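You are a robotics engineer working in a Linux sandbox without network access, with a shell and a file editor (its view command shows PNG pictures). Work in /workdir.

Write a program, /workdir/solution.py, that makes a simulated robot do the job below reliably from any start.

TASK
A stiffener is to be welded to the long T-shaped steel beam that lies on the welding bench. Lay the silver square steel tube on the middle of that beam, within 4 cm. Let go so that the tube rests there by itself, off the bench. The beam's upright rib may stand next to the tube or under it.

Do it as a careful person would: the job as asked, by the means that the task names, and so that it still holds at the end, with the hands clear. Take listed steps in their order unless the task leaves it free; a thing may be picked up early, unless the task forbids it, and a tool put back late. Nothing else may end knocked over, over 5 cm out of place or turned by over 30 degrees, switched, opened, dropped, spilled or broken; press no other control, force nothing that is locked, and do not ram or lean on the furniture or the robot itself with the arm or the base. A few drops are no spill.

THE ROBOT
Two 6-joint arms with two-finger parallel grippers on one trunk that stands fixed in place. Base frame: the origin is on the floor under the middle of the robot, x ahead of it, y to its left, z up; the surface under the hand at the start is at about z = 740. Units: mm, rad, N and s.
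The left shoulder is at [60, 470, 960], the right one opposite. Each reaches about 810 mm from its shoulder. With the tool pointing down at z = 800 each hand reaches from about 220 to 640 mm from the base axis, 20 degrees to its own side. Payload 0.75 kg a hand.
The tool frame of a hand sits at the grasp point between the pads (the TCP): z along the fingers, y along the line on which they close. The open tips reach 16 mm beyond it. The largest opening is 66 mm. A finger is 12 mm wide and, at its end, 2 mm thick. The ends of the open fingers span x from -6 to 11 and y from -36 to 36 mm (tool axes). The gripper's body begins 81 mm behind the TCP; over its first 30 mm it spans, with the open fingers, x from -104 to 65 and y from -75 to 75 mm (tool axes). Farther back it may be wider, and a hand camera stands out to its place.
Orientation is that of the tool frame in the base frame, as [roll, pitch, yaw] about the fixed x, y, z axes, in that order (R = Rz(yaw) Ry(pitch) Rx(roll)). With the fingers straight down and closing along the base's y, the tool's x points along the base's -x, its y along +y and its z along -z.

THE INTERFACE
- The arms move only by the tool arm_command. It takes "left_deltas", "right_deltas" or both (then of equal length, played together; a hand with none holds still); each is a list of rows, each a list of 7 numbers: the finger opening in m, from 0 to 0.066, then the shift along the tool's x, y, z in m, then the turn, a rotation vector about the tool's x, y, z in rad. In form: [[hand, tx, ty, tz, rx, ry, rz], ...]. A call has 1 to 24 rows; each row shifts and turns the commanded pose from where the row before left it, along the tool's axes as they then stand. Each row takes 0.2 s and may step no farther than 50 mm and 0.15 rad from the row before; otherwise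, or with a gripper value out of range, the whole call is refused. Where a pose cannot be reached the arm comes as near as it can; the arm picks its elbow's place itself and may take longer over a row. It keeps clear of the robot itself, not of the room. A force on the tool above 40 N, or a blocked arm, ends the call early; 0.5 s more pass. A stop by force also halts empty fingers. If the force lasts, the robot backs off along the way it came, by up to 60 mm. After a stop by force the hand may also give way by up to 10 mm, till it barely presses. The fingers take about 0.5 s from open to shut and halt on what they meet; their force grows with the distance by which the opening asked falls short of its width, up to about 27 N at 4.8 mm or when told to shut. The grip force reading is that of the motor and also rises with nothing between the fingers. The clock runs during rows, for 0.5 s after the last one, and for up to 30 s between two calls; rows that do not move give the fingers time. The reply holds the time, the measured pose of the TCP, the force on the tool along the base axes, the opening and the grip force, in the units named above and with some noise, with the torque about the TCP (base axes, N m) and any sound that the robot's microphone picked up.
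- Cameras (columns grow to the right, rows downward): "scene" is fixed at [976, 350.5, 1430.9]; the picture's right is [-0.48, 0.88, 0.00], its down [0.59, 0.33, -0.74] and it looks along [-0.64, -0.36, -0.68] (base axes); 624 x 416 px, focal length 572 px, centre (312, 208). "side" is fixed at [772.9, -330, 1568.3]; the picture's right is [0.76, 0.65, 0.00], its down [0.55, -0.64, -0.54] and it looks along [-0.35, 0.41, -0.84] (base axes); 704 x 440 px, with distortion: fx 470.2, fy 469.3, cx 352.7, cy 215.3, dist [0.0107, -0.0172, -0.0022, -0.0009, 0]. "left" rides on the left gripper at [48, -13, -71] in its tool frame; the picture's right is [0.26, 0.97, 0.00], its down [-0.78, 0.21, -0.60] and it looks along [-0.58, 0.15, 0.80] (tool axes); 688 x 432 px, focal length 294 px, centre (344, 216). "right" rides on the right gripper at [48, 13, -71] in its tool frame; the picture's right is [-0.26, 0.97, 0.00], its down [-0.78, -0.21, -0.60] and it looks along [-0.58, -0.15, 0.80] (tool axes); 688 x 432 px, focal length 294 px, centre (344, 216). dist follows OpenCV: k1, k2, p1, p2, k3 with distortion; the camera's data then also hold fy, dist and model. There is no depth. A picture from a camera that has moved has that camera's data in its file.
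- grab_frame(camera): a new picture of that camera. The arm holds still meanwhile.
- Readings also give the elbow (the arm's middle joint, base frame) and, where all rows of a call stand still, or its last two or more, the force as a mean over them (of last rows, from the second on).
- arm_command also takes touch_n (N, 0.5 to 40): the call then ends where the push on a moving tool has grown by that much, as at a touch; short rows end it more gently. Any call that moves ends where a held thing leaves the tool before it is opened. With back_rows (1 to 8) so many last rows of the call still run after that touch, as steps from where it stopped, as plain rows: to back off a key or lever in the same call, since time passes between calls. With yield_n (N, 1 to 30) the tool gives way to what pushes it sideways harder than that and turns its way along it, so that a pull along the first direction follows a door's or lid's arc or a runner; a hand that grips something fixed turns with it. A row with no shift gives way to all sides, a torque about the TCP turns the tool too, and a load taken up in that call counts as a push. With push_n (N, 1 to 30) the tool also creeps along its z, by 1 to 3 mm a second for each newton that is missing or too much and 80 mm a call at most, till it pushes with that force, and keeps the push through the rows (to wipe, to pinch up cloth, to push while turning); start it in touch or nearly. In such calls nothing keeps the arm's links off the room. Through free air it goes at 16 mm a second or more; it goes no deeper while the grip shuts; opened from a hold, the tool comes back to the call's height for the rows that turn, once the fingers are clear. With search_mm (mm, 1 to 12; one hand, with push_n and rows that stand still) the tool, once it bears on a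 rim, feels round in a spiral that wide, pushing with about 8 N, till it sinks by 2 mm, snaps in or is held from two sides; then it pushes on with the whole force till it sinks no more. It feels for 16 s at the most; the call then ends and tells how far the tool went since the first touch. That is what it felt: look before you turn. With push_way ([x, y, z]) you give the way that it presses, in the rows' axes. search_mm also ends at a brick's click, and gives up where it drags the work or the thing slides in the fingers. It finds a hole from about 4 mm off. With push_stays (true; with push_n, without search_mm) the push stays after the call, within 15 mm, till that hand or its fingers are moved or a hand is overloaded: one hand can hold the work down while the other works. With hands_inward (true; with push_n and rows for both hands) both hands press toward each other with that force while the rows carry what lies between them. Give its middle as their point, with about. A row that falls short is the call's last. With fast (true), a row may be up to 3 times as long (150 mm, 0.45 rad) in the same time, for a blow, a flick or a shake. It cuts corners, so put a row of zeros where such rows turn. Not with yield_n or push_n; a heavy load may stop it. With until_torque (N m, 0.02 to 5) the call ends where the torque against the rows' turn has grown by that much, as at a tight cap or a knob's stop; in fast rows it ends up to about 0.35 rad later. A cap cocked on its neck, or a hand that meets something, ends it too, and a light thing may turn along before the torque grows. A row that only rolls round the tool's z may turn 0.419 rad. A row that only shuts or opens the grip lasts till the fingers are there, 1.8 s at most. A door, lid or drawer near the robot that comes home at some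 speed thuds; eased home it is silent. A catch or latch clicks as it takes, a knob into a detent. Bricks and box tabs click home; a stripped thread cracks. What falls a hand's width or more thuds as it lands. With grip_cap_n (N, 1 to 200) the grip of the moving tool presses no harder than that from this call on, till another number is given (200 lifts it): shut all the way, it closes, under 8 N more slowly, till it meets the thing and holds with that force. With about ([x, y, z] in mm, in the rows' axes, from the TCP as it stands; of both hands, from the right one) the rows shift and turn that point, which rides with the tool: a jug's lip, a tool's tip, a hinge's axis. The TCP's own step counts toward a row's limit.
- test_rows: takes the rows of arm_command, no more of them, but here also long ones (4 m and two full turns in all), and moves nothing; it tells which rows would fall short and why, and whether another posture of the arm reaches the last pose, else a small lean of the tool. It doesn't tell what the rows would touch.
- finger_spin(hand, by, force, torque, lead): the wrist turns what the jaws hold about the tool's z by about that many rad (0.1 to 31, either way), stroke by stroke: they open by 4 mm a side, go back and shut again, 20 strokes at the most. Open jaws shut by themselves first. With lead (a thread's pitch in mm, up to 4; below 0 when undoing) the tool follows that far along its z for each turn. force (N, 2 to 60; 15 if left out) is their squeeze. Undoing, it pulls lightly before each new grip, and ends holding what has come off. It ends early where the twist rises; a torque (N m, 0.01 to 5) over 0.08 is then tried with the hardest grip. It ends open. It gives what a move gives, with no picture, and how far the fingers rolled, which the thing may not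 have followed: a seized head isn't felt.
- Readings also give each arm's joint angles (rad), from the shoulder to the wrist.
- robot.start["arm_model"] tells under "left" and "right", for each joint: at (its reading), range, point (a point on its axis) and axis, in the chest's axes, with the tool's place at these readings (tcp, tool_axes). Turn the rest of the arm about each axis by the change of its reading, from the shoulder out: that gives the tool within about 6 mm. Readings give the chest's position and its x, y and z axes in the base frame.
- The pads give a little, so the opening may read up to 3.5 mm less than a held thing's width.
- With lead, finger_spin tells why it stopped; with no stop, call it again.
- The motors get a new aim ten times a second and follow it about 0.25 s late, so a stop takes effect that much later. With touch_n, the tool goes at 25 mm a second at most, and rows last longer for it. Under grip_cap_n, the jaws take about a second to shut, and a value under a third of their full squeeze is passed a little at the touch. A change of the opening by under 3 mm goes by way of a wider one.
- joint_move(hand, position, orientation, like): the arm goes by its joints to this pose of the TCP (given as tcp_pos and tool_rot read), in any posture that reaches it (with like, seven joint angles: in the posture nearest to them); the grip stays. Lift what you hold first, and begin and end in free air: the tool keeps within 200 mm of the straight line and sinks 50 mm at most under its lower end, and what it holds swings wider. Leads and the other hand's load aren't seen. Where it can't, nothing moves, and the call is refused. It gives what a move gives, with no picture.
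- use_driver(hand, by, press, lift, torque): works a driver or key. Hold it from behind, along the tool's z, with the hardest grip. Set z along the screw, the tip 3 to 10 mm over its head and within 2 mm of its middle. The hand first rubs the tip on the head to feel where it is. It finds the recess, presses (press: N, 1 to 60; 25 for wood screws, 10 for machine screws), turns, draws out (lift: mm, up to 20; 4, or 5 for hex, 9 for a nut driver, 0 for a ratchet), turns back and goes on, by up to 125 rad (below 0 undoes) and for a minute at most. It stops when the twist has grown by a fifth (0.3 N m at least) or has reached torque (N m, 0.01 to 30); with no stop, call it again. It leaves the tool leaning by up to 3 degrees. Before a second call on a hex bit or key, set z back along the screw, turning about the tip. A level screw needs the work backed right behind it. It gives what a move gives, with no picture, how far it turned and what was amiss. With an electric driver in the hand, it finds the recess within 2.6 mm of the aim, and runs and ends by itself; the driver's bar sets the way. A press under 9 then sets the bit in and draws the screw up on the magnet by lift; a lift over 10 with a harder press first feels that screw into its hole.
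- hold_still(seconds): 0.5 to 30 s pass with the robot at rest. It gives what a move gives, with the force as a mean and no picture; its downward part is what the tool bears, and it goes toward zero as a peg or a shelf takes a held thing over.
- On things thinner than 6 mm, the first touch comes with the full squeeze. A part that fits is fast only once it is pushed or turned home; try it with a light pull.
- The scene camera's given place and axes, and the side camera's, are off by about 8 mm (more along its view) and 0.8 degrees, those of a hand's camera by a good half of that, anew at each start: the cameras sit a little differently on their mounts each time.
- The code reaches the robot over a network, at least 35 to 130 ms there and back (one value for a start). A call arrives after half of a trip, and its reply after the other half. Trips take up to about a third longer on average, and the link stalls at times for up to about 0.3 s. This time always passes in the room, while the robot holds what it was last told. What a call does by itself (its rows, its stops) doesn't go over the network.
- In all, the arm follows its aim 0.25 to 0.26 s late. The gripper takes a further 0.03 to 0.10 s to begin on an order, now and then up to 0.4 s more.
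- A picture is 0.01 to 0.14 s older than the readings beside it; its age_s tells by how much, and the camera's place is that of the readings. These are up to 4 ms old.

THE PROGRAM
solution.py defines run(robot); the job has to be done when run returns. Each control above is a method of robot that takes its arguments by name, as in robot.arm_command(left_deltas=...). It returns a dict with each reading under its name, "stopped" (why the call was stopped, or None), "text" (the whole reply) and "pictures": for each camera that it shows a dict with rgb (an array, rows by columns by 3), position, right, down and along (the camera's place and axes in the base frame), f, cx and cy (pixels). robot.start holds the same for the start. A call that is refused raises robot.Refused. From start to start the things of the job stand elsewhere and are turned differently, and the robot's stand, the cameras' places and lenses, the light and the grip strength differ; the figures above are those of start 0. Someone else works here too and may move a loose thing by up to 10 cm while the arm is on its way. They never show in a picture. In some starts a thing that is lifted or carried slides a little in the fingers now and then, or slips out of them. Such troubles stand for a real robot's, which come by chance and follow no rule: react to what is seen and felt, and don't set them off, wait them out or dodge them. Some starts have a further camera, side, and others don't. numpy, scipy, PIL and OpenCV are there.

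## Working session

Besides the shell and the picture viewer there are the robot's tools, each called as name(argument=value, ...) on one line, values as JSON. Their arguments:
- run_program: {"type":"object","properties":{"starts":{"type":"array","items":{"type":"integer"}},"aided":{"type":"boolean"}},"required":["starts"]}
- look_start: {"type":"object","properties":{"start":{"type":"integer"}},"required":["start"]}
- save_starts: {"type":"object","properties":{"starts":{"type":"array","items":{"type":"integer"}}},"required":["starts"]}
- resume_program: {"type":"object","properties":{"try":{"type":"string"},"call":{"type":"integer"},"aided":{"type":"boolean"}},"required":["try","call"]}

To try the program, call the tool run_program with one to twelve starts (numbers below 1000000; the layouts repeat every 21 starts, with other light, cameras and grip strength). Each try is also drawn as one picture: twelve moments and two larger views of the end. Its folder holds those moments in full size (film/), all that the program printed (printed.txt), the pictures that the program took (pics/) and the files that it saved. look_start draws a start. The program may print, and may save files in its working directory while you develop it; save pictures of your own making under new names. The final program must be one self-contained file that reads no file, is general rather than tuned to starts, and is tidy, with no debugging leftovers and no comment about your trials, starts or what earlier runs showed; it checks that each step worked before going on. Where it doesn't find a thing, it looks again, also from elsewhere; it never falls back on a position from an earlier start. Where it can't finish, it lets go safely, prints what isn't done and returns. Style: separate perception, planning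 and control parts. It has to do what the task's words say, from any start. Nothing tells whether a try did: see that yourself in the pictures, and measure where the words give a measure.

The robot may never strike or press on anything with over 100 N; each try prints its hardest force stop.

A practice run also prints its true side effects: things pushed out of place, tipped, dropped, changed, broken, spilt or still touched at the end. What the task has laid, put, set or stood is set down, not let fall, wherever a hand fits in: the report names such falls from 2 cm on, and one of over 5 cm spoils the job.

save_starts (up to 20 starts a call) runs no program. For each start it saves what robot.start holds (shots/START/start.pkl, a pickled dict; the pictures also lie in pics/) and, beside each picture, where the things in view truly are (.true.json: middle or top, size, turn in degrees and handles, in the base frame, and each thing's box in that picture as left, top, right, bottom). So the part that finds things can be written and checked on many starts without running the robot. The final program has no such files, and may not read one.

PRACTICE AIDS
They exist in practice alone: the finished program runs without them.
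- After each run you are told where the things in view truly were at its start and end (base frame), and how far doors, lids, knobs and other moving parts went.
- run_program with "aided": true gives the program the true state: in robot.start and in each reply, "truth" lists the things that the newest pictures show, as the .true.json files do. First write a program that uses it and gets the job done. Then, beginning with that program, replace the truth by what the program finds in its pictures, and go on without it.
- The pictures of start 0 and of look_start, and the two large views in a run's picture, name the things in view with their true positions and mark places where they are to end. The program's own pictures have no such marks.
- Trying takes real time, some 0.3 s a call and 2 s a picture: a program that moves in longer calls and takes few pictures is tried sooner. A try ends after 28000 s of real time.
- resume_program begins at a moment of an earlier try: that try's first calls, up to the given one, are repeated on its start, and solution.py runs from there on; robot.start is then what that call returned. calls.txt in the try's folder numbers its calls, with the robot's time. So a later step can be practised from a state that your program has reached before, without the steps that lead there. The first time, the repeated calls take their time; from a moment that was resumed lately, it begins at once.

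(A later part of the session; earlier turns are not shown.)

View /tmp/m.png

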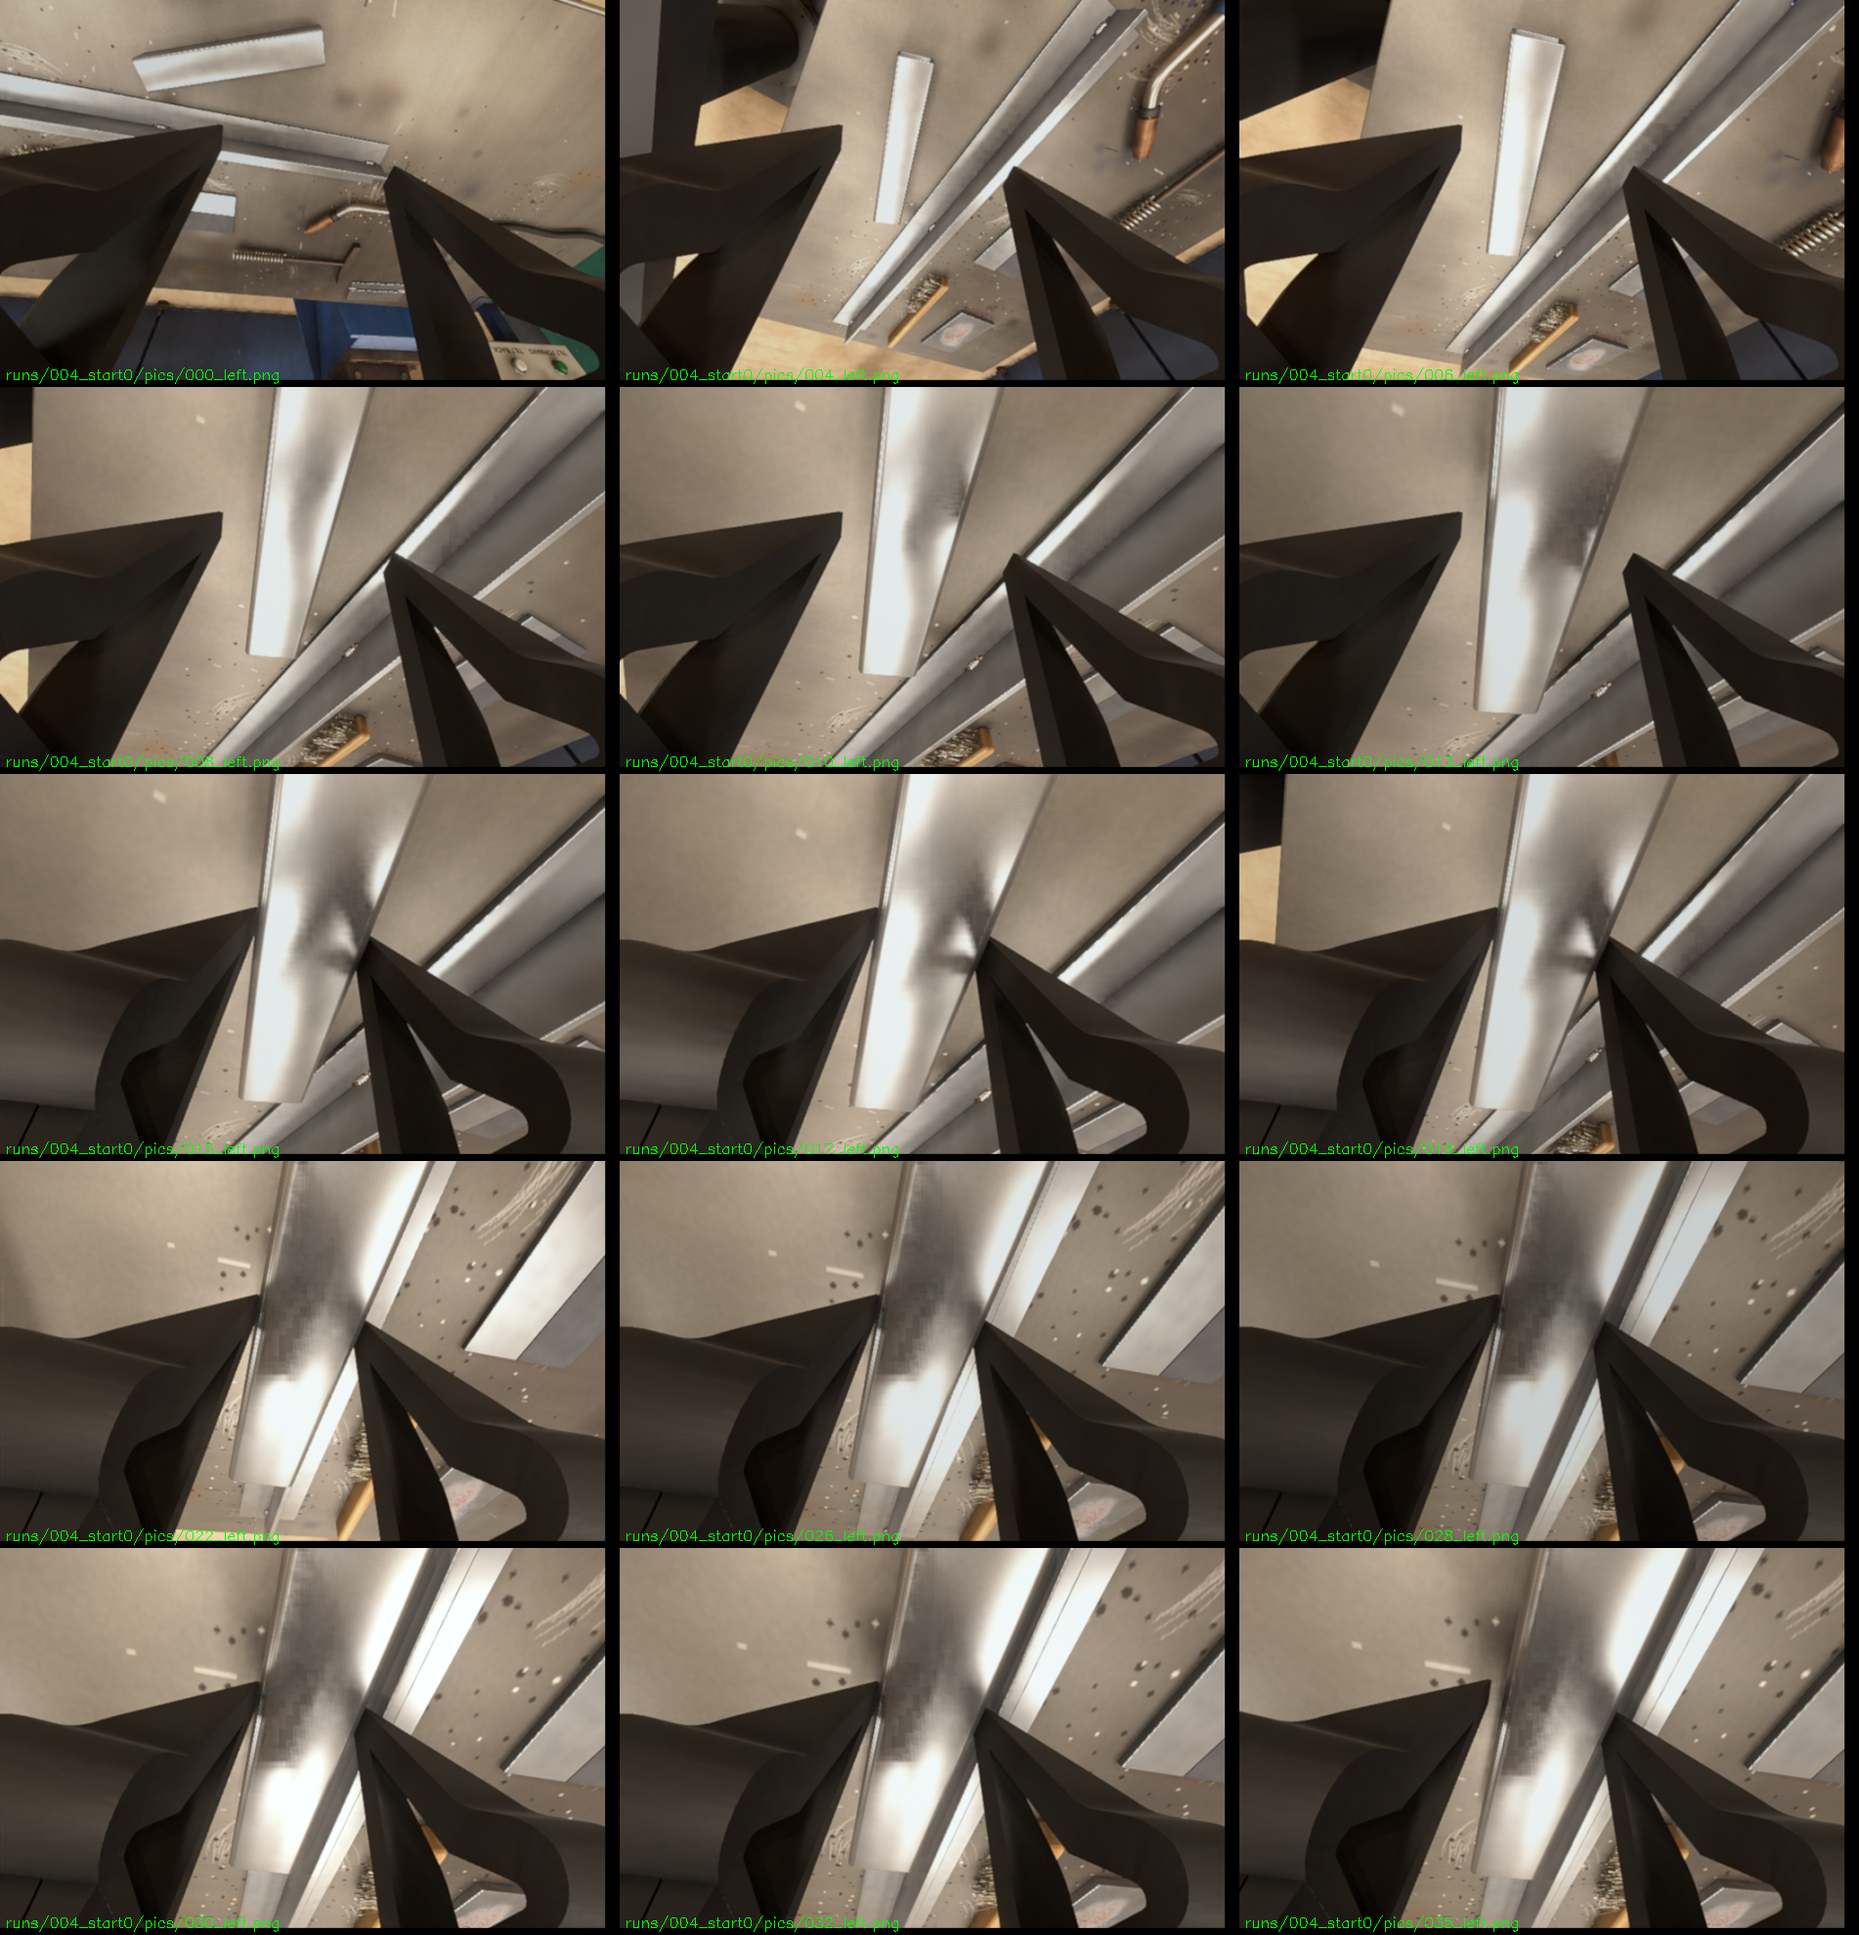

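View /workdir/runs/004_start0/film.png

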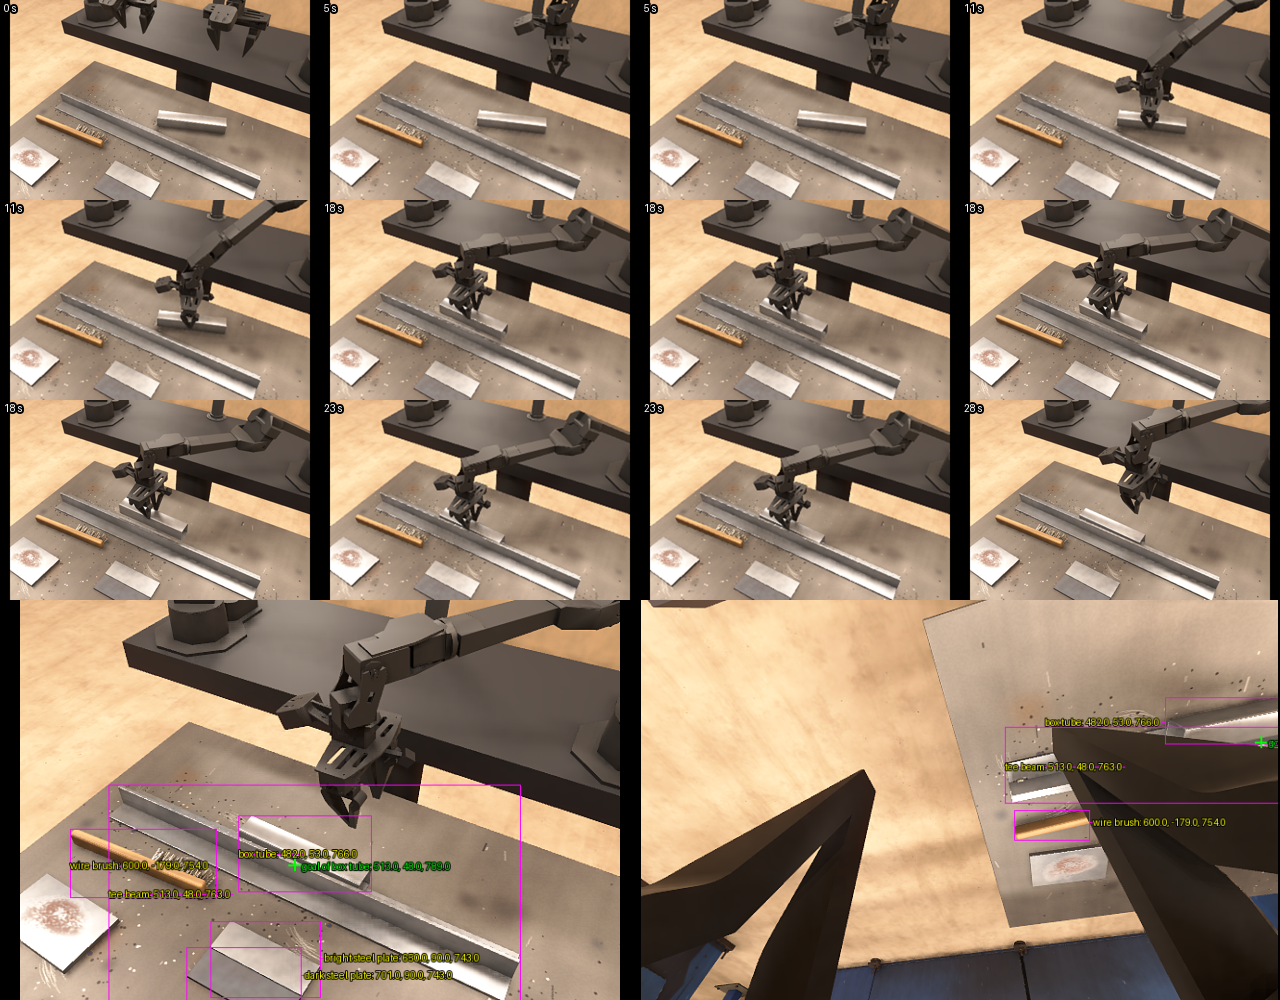

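```bash
cd /workdir; cat > solution.py <<'E'
import numpy as np, pickle
from scipy.spatial.transform import Rotation as Rot
np.set_printoptions(suppress=True,linewidth=200,precision=1)
LOG=[]
def rpy(v): return Rot.from_euler('xyz',v).as_matrix()
def down(yaw):
    c,s=np.cos(yaw),np.sin(yaw)
    x=np.array([c,s,0.]);z=np.array([0,0,-1.]);return np.column_stack([x,np.cross(z,x),z])
IDX=[0,1,3,4,5,6]
FR=np.array([2,24,9,1,6,1.5])*1e-3
class Arm:
    def __init__(s,robot,h):
        s.r=robot;s.h=h;s.last=robot.start;s.g=0.066
        m=robot.start['arm_model'][h];s.m=m
        s.at=np.array(m['at'])[IDX];s.ax=np.array(m['axis'])[IDX];s.ax/=np.linalg.norm(s.ax,axis=1)[:,None];s.pt=np.array(m['point'])[IDX]+robot.start['chest position']
        s.tcp=np.array(m['tcp'])+robot.start['chest position'];s.R0=Rot.from_matrix(np.array(m['tool_axes']).T).as_matrix()
        s.q=s.at.copy();s.read(robot.start);s.qc=s.q.copy();s.bias=np.zeros(6)
    def fk(s,q):
        R=np.eye(3);t=np.zeros(3);A=[];O=[]
        for a,p,d in zip(s.ax,s.pt,q-s.at):
            A.append(R@a);O.append(R@p+t)
            Ri=Rot.from_rotvec(a*d).as_matrix();t=t+R@(p-Ri@p);R=R@Ri
        P=R@s.tcp+t;A=np.array(A)
        return P,R@s.R0,np.vstack([np.cross(A,P-np.array(O)).T,A.T])
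    def ik(s,p,R,q):
        for _ in range(20):
            P,Q,J=s.fk(q);e=np.r_[p-P,Rot.from_matrix(R@Q.T).as_rotvec()]
            d=np.linalg.solve(J,e);q=q+d*min(1,0.3/max(abs(d).max(),1e-9))
            if abs(d).max()<1e-6:break
        return q
    def read(s,l):
        s.last=l;s.p=np.array(l[s.h+'_tcp_pos']);s.R=rpy(l[s.h+'_tool_rot'])
        s.q=s.ik(s.p,s.R,np.array(l[s.h+'_joint angles'])[IDX])
    def go(s,p,R,g=None,step=30,tag='',learn=True,**kw):
        if g is not None: s.g=g
        p=np.array(p,float)
        rv=Rot.from_matrix(s.R.T@R).as_rotvec()
        n=int(min(22,max(1,np.ceil(np.linalg.norm(p-s.p)/step),np.ceil(np.linalg.norm(rv)/0.10))))
        rows=[];q=s.q;qc=s.qc;dirn=np.zeros(6)
        Pc,Rc,_=s.fk(qc)
        for i in range(1,n+1):
            qn=s.ik(s.p+(p-s.p)*i/n,s.R@Rot.from_rotvec(rv*i/n).as_matrix(),q)
            mv=abs(qn-q)>0.0007
            dirn=np.where(mv,np.sign(qn-q),dirn)
            qt=np.where(mv,qn+s.bias+FR*dirn,qc+qn-q);q=qn
            P,Q,_=s.fk(qt)
            k=int(np.ceil(max(np.linalg.norm(P-Pc)/48,np.linalg.norm(Rot.from_matrix(Rc.T@Q).as_rotvec())/.145,1e-6)))
            q0=qc
            for j in range(1,k+1):
                qc=q0+(qt-q0)*j/k;P,Q,_=s.fk(qc)
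                rows.append([float(x) for x in [s.g,*(Rc.T@(P-Pc)/1000),*Rot.from_matrix(Rc.T@Q).as_rotvec()]]);Pc,Rc=P,Q
        q0=s.q
        for i in range(0,len(rows),24):
            l=s.r.arm_command(**{s.h+'_deltas':rows[i:i+24]},**kw)
            if l['stopped']:break
        s.read(l);s.qc=qc
        if l['stopped']: s.qc=s.q+s.bias
        lag=s.qc-s.q
        moved=(s.q-q0)*dirn>0.003
        if learn and not l['stopped']: s.bias=np.where(moved,lag-FR*dirn,s.bias)
        tb=[t for t in l.get('truth',[]) if t['name']=='box tube']
        print(f'{tag:7s}',l['time'],'err',s.p-p,np.degrees(Rot.from_matrix(s.R@R.T).as_rotvec()),'lag',(lag*1000).round(),'dir',(dirn*moved).astype(int),'F',l[s.h+'_ft_force'],'w',l[s.h+'_gripper_width'],l['stopped'],*[(t['centre'],t['yaw'],t['tilt']) for t in tb])
        if l['stopped'] or 'sound' in l['text']: print([x for x in l['text'].split('\n') if not x.startswith(('left_','right_','chest'))])
        LOG.append((tag,dict(l,lag=lag,dirn=dirn*moved,q=s.q,target=p)))
    def to(s,p,R,tol=1.5,**kw):
        for i in range(3):
            s.go(p,R,**kw)
            if np.linalg.norm(s.p-p)<tol or s.last['stopped']:break
    def grip(s,g,tag):
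        s.g=g;s.read(s.r.arm_command(**{s.h+'_deltas':[[g,0,0,0,0,0,0]]}));LOG.append((tag,s.last));print(tag,s.last[s.h+'_gripper_width'],s.last[s.h+'_finger_force'])
    def look(s,tag,cam=None):
        l=s.r.grab_frame(camera=cam or s.h); LOG.append(('pic_'+tag,dict(l,tcp=(s.p,s.R),width=s.last[s.h+'_gripper_width'])))
        for t in l['truth']: T[t['name']]=t
T={}
def thing(n):
    y=np.radians(T[n]['yaw'])%np.pi
    return np.array(T[n]['centre']),y,np.array([np.cos(y),np.sin(y),0])
def run(robot):
    try: job(robot)
    finally: pickle.dump((robot.start,LOG),open('log.pkl','wb'))
def job(robot):
    for t in robot.start['truth']: T[t['name']]=t
    r=Arm(robot,'right'); r.go([300,-330,1080],r.R,tag='park')
    a=Arm(robot,'left')
    Z=np.array([0,0,1.])
    for attempt in range(3):
        for k in range(3):
            tube,ty,ax=thing('box tube')
            a.go(tube+Z*210+ax*110,down(ty),g=0.066,tag='high');a.look('high');a.look('high','scene')
            if np.linalg.norm(thing('box tube')[0]-tube)>3: continue
            a.go(tube+Z*130+ax*80,down(ty),tag='mid');a.look('mid')
            if np.linalg.norm(thing('box tube')[0]-tube)>3: continue
            a.to(tube+Z*55,down(ty),tag='pre');a.look('pre')
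            if np.linalg.norm(thing('box tube')[0]-tube)>3: continue
            break
        a.go(tube+Z*20,down(ty),tag='grasp',step=10);a.look('grasp')
        a.grip(0,'shut')
        a.go(a.p+Z*25,a.R,tag='lift',step=10)
        a.to(tube*[1,1,0]+Z*803,down(ty),tag='lift2');a.look('lift')
        held=lambda:a.last['left_gripper_width']>35
        if not held(): continue
        beam,by,bx=thing('tee beam');n=np.cross(Z,bx)
        a.to(beam+n*85+Z*40,down(by),tag='beside',step=20);a.look('beside')
        if not held(): continue
        beam,by,bx=thing('tee beam');n=np.cross(Z,bx)
        off=thing('box tube')[0]-a.p;off[2]=0
        by-=thing('box tube')[1]-by
        a.to(beam+n*34+Z*40-off,down(by),tag='over',step=10);a.look('over')
        if not held(): continue
        a.go(a.p-Z*(thing('box tube')[0][2]-766+4),down(by),tag='set',step=5,learn=False);a.look('set')
        a.grip(0.046,'open')
        a.go(a.p+Z*35,down(by),tag='up',step=10)
        a.grip(0.066,'open')
        a.to(beam+n*24+Z*55-off,down(by),tag='above');a.look('above')
        a.go(beam+n*24+Z*27-off,down(by),tag='strad',step=8);a.look('strad')
        a.grip(0,'squeeze');a.look('squeeze')
        a.grip(0.066,'open')
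        a.go(a.p+Z*50,down(by),tag='up',step=10)
        break
    a.go(beam+n*25+Z*210+bx*130,down(by),tag='end');a.look('end');a.look('end','scene')
    if 'side' in robot.start['pictures']: a.look('end','side')
E
```

```text
(no output)
```

run_program(starts=[1,2,3], aided=true)

```text
start 1: the program ran to its end; ended at 42 s after 44 calls; force stops 0; side effects: none; picture: runs/005_start1/film.png
truly, at the start (base frame, mm): box tube middle [290.0, 100.0, 760.0], turned -70.0 degrees; tee beam middle [410.0, 0.0, 763.0], turned -90.0 degrees; wire brush middle [500.0, -229.0, 754.0], turned 94.0 degrees; bright steel plate middle [550.0, 40.0, 743.0], turned -90.0 degrees; gas nozzle middle [558.0, 281.0, 756.0], turned 50.0 degrees; dark steel plate middle [601.0, 40.0, 743.0], turned -90.0 degrees; thick steel plate middle [650.0, -260.0, 745.0], turned -93.0 degrees; torch trigger middle [526.0, 450.0, 756.0], turned to -0.0 degrees (shut 0.0, open 11.0); welding torch middle [524.0, 445.0, 756.0], turned 50.0 degrees; chipping hammer middle [682.0, 255.0, 753.0], turned 88.0 degrees
truly, at the end (base frame, mm): box tube middle [385.0, -1.0, 766.0], turned -90.0 degrees; tee beam middle [408.0, 0.0, 763.0], turned -90.0 degrees; bright steel plate middle [550.0, 40.0, 743.0], turned -90.0 degrees; gas nozzle middle [558.0, 281.0, 756.0], turned 50.0 degrees; dark steel plate middle [601.0, 40.0, 743.0], turned -90.0 degrees; chipping hammer middle [682.0, 255.0, 753.0], turned 88.0 degrees; wire brush middle [500.0, -229.0, 754.0], turned 94.0 degrees; torch trigger middle [526.0, 450.0, 756.0], turned to -0.0 degrees (shut 0.0, open 11.0); welding torch middle [524.0, 445.0, 756.0], turned 50.0 degrees
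truly, parts that move: torch trigger turns from 0 (shut) to 11 (open) degrees: -0 at the start, -0 to -0 on the way, -0 at the end
4)
beside  17.5 err [ 0.3  0.4 -2.3] [ 0.4 -0.1 -0.6] lag [ 1. -3. -5.  6. -3. -6.] dir [ 1  1 -1  0  1 -1] F [-11.9, 21.1, -2.1] w 39.8 None ([325.0, 1.0, 775.0], -88.0, 5)
beside  18.4 err [-0.6  1.  -5.2] [ 0.4 -0.3 -0.6] lag [ -6. -58.   7.   9.  -6.   0.] dir [ 0  0  1  0 -1  1] F [14.0, -25.2, -10.3] w 39.8 None ([324.0, 2.0, 772.0], -88.0, 5)
beside  19.1 err [ 0.3  1.8 -1.8] [ 0.5 -0.2 -0.4] lag [ -4. -53. -14.   9.   4.   3.] dir [ 0 -1 -1  0  1  0] F [-0.4, -1.4, -14.5] w 39.8 None ([325.0, 2.0, 775.0], -88.0, 5)
over    21.0 err [2.8 0.5 2.4] [ 0.2 -0.2  0.1] lag [-0. -9.  1.  6. -9. -3.] dir [-1  1 -1  0  1 -1] F [-16.1, 22.8, -3.1] w 39.8 None ([379.0, 1.0, 779.0], -90.0, 5)
over    21.8 err [ 0.7  0.9 -4. ] [ 0.2 -0.3 -0.1] lag [  3. -60.  11.   8.  -9.  -4.] dir [ 1  0  1  0 -1  0] F [19.5, -27.3, -9.7] w 39.8 None ([376.0, 1.0, 773.0], -90.0, 4)
over    22.5 err [ 0.2 -0.   1.7] [ 0.4 -0.1 -0.2] lag [  2. -60.   5.   7. -10.  -3.] dir [ 0  0 -1  0  1  0] F [0.2, 0.7, -14.0] w 39.8 None ([376.0, 0.0, 779.0], -90.0, 4)
set     24.0 err [ 0.7 -0.2  4.6] [-0.1 -0.5 -0.2] lag [  1.   2.  18.   7. -21.  -2.] dir [ 0  1  1  0 -1  0] F [-5.2, 9.6, 7.9] w 39.8 None ([376.0, -1.0, 767.0], -90.0, 2)
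open 45.7 0.0
up      26.4 err [ 1.4 -1.7  6.7] [-0.6 -0.9 -0.2] lag [ -4. -43.   1.   9.  -3.  -6.] dir [ 0 -1 -1  0  1  0] F [-0.1, -0.3, -8.7] w 45.7 None ([376.0, -1.0, 766.0], -90.0, 0)
open 65.6 0.0
above   28.2 err [ 1.3  1.6 -0.4] [ 0.3 -0.1 -0.2] lag [ 1.  4.  1.  5. -5.  0.] dir [-1  1 -1  0  1 -1] F [-14.6, 20.1, 1.3] w 65.6 None ([376.0, -1.0, 766.0], -90.0, 0)
above   29.0 err [ 1.6 -1.7 -1. ] [-0.  -0.3 -0.3] lag [  4.  -6.  17.   6. -20.   7.] dir [0 0 0 0 0 0] F [-13.3, 21.0, 1.7] w 65.6 None ([376.0, -1.0, 766.0], -90.0, 0)
above   29.8 err [ 0.6 -0.1 -3. ] [-0.  -0.4  0. ] lag [  0. -45.  12.   6.  -5.   1.] dir [ 0 -1  1  0 -1  1] F [16.9, -23.9, -4.5] w 65.6 None ([376.0, -1.0, 766.0], -90.0, 0)
strad   31.2 err [0.6 1.3 0.3] [ 0.4 -0.3  0.1] lag [-1.  4.  9. 10. -6. -4.] dir [ 0  1  1  0 -1  0] F [-2.7, 4.8, 4.4] w 65.6 None ([376.0, -1.0, 766.0], -90.0, 0)
squeeze 45.8 24.9
open 65.8 0.1
up      39.5 err [ 0.8 -1.6  3.5] [ 0.3 -0.4 -0.1] lag [ -2. -50.  16.   9. -12.  -1.] dir [ 0 -1 -1  0  1  0] F [4.3, -4.3, -7.4] w 65.8 None ([385.0, -1.0, 766.0], -90.0, 0)
end     41.4 err [-1.6 -0.1  2.1] [-0.  -0.6 -0.3] lag [ -4. -40.  25.   8.  -6.  -4.] dir [-1 -1  1  0  1 -1] F [13.1, -14.5, 1.5] w 65.8 None ([385.0, -1.0, 766.0], -90.0, 0)

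start 2: the program ran to its end; ended at 42 s after 44 calls; force stops 1, the hardest at 40 N; side effects: none; picture: runs/005_start2/film.png
truly, at the start (base frame, mm): box tube middle [340.0, 100.0, 760.0], turned -70.0 degrees; tee beam middle [460.0, 0.0, 763.0], turned -90.0 degrees; gas nozzle middle [608.0, 281.0, 756.0], turned 50.0 degrees; bright steel plate middle [600.0, 40.0, 743.0], turned -90.0 degrees; torch trigger middle [576.0, 450.0, 756.0], turned to -0.0 degrees (shut 0.0, open 11.0); welding torch middle [574.0, 444.0, 756.0], turned 50.0 degrees; dark steel plate middle [651.0, 40.0, 743.0], turned -90.0 degrees; chipping hammer middle [732.0, 255.0, 753.0], turned 88.0 degrees; wire brush middle [550.0, -229.0, 754.0], turned 94.0 degrees
truly, at the end (base frame, mm): box tube middle [432.0, 3.0, 766.0], turned -90.0 degrees; tee beam middle [456.0, 2.0, 763.0], turned -90.0 degrees; bright steel plate middle [600.0, 40.0, 743.0], turned -90.0 degrees; gas nozzle middle [608.0, 281.0, 756.0], turned 50.0 degrees; dark steel plate middle [651.0, 40.0, 743.0], turned -90.0 degrees; chipping hammer middle [732.0, 255.0, 753.0], turned 88.0 degrees; wire brush middle [550.0, -229.0, 754.0], turned 94.0 degrees; torch trigger middle [576.0, 450.0, 756.0], turned to -0.0 degrees (shut 0.0, open 11.0); welding torch middle [574.0, 444.0, 756.0], turned 50.0 degrees
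truly, parts that move: torch trigger turns from 0 (shut) to 11 (open) degrees: -0 at the start, -0 to -0 on the way, -0 at the end
1] F [-3.3, 4.9, -11.6] w 39.7 None ([373.0, 1.0, 779.0], -89.0, 1)
beside  18.9 err [ 1.5 -1.5  0.6] [-0.1 -0.4 -0.3] lag [  2. -53.  12.   6. -10.   2.] dir [ 0  0  1  0 -1  0] F [12.5, -17.9, -9.1] w 39.7 None ([374.0, 0.0, 779.0], -89.0, 1)
over    20.7 err [ 0.7  0.1 -2.2] [ 0.4 -0.1 -0. ] lag [ -1. -19.  22.   7. -13.  -4.] dir [-1  1 -1  0  1 -1] F [-23.4, 27.5, -2.5] w 39.7 None ([426.0, 2.0, 776.0], -90.0, 0)
over    21.8 err [ 0.2  0.8 -6.1] [ 0.5 -0.  -0. ] lag [  1. -43.  31.   0. -19.  -3.] dir [ 0  0  1  0 -1  0] F [-10.8, 13.8, -2.5] w 39.7 stopped in row 1 (left hand): the force on the tool passed its limit at 40 N (the readings are from after the stop); the commanded pose is now the measured one ([425.0, 2.0, 772.0], -90.0, 1)
['time: 21.8', "left joints allow a turn about the tool's z of: [2.269, -3.665]", 'stops so far: 1, the hardest at 40 N', 'stopped in row 1 (left hand): the force on the tool passed its limit at 40 N (the readings are from after the stop); the commanded pose is now the measured one']
set     22.8 err [-0.3 -0.6  3.8] [-0.  -0.2 -0.1] lag [ -3. -61.  41.   4. -29.  -5.] dir [ 0 -1  1  1 -1  0] F [21.3, -28.2, 1.6] w 39.7 None ([425.0, 1.0, 766.0], -90.0, 0)
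open 45.7 0.0
up      26.4 err [-0.8  1.5 -5.3] [ 0.4  0.3 -0.1] lag [ -3. -70.  10.   2.  -7.  -5.] dir [ 0 -1 -1  0  1  0] F [-1.7, 2.2, -8.2] w 45.7 None ([425.0, 1.0, 766.0], -90.0, 0)
open 65.7 0.2
above   28.4 err [-1.5 -0.   4.2] [-0.4 -0.2 -0.2] lag [ -3.  11. -43.  -3.  20.  -2.] dir [-1  1 -1  0  1 -1] F [-10.0, 12.0, 2.3] w 65.7 None ([425.0, 1.0, 766.0], -90.0, 0)
above   29.1 err [ -4.4   5.  -17.5] [1.2 1.  0.1] lag [  -3.   18. -114.   -1.   58.   -2.] dir [0 1 0 0 0 1] F [-6.2, 7.4, -2.7] w 65.7 None ([425.0, 1.0, 766.0], -90.0, 0)
above   29.9 err [ 0.7 -1.1 11.8] [-1.  -0.8 -0. ] lag [ -3. -43.  42.  -2. -23.  -5.] dir [ 0 -1  0  0  0  0] F [-7.3, 7.0, 1.6] w 65.7 None ([425.0, 1.0, 766.0], -90.0, 0)
strad   31.3 err [-3.3  5.3 -8.8] [1.2 1.  0. ] lag [  -2.   30. -123.   -2.   36.   -4.] dir [ 0  1  0  0 -1  0] F [-4.0, 3.2, -4.0] w 65.7 None ([425.0, 1.0, 766.0], -90.0, 0)
squeeze 46.0 28.8
open 65.7 0.1
up      40.3 err [-7.3  6.8  0.3] [2.1 1.8 0.2] lag [  3. -15. -49.   1.   2.  -0.] dir [ 0 -1  0  1  1  0] F [19.6, -23.4, -3.2] w 65.7 None ([432.0, 3.0, 766.0], -90.0, 0)
end     42.2 err [ 3.2 -1.9  1.9] [0.6 0.6 0.1] lag [ -1. -43.  30.   1. -38.  -5.] dir [-1 -1  1  0  0 -1] F [20.8, -18.6, 5.4] w 65.7 None ([432.0, 3.0, 766.0], -90.0, 0)

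start 3: the program ran to its end; ended at 44 s after 42 calls; force stops 1, the hardest at 40 N; side effects: none; picture: runs/005_start3/film.png
truly, at the start (base frame, mm): box tube middle [390.0, 150.0, 760.0], turned -70.0 degrees; tee beam middle [510.0, 50.0, 763.0], turned -90.0 degrees; gas nozzle middle [658.0, 331.0, 756.0], turned 50.0 degrees; torch trigger middle [626.0, 500.0, 756.0], turned to -0.0 degrees (shut 0.0, open 11.0); welding torch middle [624.0, 494.0, 756.0], turned 50.0 degrees; bright steel plate middle [650.0, 90.0, 743.0], turned -90.0 degrees; chipping hammer middle [782.0, 305.0, 753.0], turned 88.0 degrees; right bench drawer middle [402.0, 32.0, 638.0], slid to 0.0 (shut 0.0, open 360.0); dark steel plate middle [701.0, 90.0, 743.0], turned -90.0 degrees; wire brush middle [600.0, -179.0, 754.0], turned 94.0 degrees
truly, at the end (base frame, mm): box tube middle [484.0, 53.0, 766.0], turned -90.0 degrees; tee beam middle [507.0, 51.0, 763.0], turned -90.0 degrees; bright steel plate middle [650.0, 90.0, 743.0], turned -90.0 degrees; gas nozzle middle [658.0, 331.0, 756.0], turned 50.0 degrees; dark steel plate middle [701.0, 90.0, 743.0], turned -90.0 degrees; chipping hammer middle [782.0, 305.0, 753.0], turned 88.0 degrees; torch trigger middle [626.0, 500.0, 756.0], turned to -0.0 degrees (shut 0.0, open 11.0); wire brush middle [600.0, -179.0, 754.0], turned 94.0 degrees; welding torch middle [624.0, 494.0, 756.0], turned 50.0 degrees
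truly, parts that move: torch trigger turns from 0 (shut) to 11 (open) degrees: -0 at the start, -0 to -0 on the way, -0 at the end; right bench drawer slides from 0 (shut) to 360 (open) mm: 0 at the start, 0 to 0 on the way, 0 at the end
F [-17.8, 21.4, -3.1] w 39.9 None ([425.0, 51.0, 782.0], -91.0, 2)
beside  19.9 err [ 0.9 -1.  -1.5] [ 0.2 -0.1 -0.4] lag [  3. -59.  -5.   7. -10.   4.] dir [ 0  0 -1 -1  0  0] F [0.5, 0.8, -12.9] w 39.9 None ([427.0, 47.0, 786.0], -91.0, 2)
beside  20.8 err [-2.6  1.6 -5.8] [ 0.4  0.5 -0.1] lag [ -1. -56.   3.   7.  -1.   0.] dir [ 0 -1  1  1 -1  1] F [21.8, -25.2, -11.6] w 39.9 None ([423.0, 50.0, 782.0], -91.0, 2)
over    22.8 err [-1.1 -0.7  2.5] [-0.   0.2 -0.3] lag [-1. -6. -8.  4.  1.  2.] dir [-1  1 -1  0  1 -1] F [-25.4, 26.1, -3.6] w 39.9 None ([475.0, 49.0, 790.0], -90.0, 2)
over    23.7 err [ 0.2  0.2 -2.3] [ 0.2 -0.  -0. ] lag [ -2. -12.  12.   7. -10.   4.] dir [ 0  1  1 -1 -1  1] F [6.9, -6.6, 0.2] w 39.9 None ([476.0, 50.0, 786.0], -89.0, 2)
over    25.0 err [-4.   3.2 -6.8] [0.9 1.  0.2] lag [  1. -36.   3.   8.  -4.   3.] dir [0 0 1 1 1 0] F [-26.2, 25.9, -3.4] w 39.9 stopped in row 1 (left hand): the force on the tool passed its limit at 40 N (the readings are from after the stop); the commanded pose is now the measured one ([472.0, 53.0, 781.0], -89.0, 2)
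['time: 25.0', "left joints allow a turn about the tool's z of: [2.269, -3.665]", 'stops so far: 1, the hardest at 40 N', 'stopped in row 1 (left hand): the force on the tool passed its limit at 40 N (the readings are from after the stop); the commanded pose is now the measured one']
set     26.6 err [ 0.6 -0.4  3.9] [-0.2 -0.1  0.3] lag [  2. -53.  13.   7. -13.  -4.] dir [ 0 -1  1  0 -1  0] F [22.0, -23.0, -0.2] w 39.9 None ([472.0, 52.0, 766.0], -89.0, 3)
open 45.6 0.0
up      29.2 err [ 0.3 -0.3 -2. ] [ 0.1  0.1 -0. ] lag [ -0. -68.   5.   9.  -2.   1.] dir [ 0 -1 -1  0  1  0] F [-1.7, 2.6, -8.4] w 45.6 None ([473.0, 52.0, 766.0], -89.0, 0)
open 66.1 0.1
above   31.1 err [-1.   0.5 -0.9] [ 0.1 -0.1 -0. ] lag [ -3. -10. -19.  11.  11.  -0.] dir [-1  1 -1  0  1 -1] F [-23.5, 22.8, -1.3] w 66.1 None ([473.0, 52.0, 766.0], -89.0, 0)
strad   32.9 err [-1.2  1.2 -6.1] [ 0.4  0.4 -0.1] lag [ -3. -20.  -2.  11.   0.   2.] dir [ 0  1  1  0 -1  0] F [-25.1, 23.7, 1.2] w 66.1 None ([473.0, 52.0, 766.0], -89.0, 0)
squeeze 46.0 32.1
open 66.0 0.1
up      41.5 err [ 0.7 -1.5  6.4] [-0.4 -0.3  0.1] lag [  1. -64.  -6.  10.   2.  -0.] dir [ 0 -1 -1  0  1  0] F [-3.1, 2.8, -7.5] w 66.0 None ([484.0, 53.0, 766.0], -90.0, 0)
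end     43.6 err [-1.3 -0.5  4.3] [-0.6 -0.4 -0.1] lag [ -3. -50.   2.   6.  10.   1.] dir [-1 -1  1  0  1 -1] F [20.2, -14.7, 2.5] w 66.0 None ([484.0, 53.0, 766.0], -90.0, 0)
```

```bash
cd /workdir; python - <<'E'
s=open('solution.py').read()
s=s.replace("LOG=[]","LOG=[]\nimport builtins\nF=open('out.txt','w')\ndef print(*a): builtins.print(*a,file=F,flush=True)\nCFG=[1,0.]")
s=s.replace("x=np.array([c,s,0.]);z=np.array([0,0,-1.]);return np.column_stack([x,np.cross(z,x),z])",
"x=np.array([c,s,0.])*CFG[0];z=np.array([0,0,-1.]);return Rot.from_rotvec(np.array([s,-c,0])*-CFG[1]).as_matrix()@np.column_stack([x,np.cross(z,x),z])")
s=s.replace("if l['stopped']: s.qc=s.q+s.bias","if l['stopped'] and 'measured' in l['stopped']: s.qc=s.q.copy()")
s=s.replace("        rv=Rot.from_matrix(s.R.T@R).as_rotvec()\n        n=int(min(22,","        rv=Rot.from_matrix(s.R.T@R).as_rotvec()\n        n=int(min(40,")
s=s.replace("    a=Arm(robot,'left')\n","    a=Arm(robot,'left')\n    CFG[0]=1 if int(a.p[2]*10)%2 else -1;CFG[1]=np.radians(12 if CFG[0]>0 else 16);print(CFG,down(np.pi/2).round(2).tolist())\n    o1,o2,o3=(140,110,150) if CFG[0]>0 else (-50,-40,-20)\n")
s=s.replace("ax*110","ax*o1").replace("ax*80","ax*o2").replace("bx*130","bx*o3")
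s=s.replace("tube+Z*20,","tube+Z*19,")
open('solution.py','w').write(s)
E
python - <<'E'
import numpy as np
from scipy.spatial.transform import Rotation as Rot
c,s=0,1
print(Rot.from_rotvec(np.array([s,-c,0])*-0.2).as_matrix()@[0,0,-1])
E
```

```text
[ 0.         -0.19866933 -0.98006658]
```

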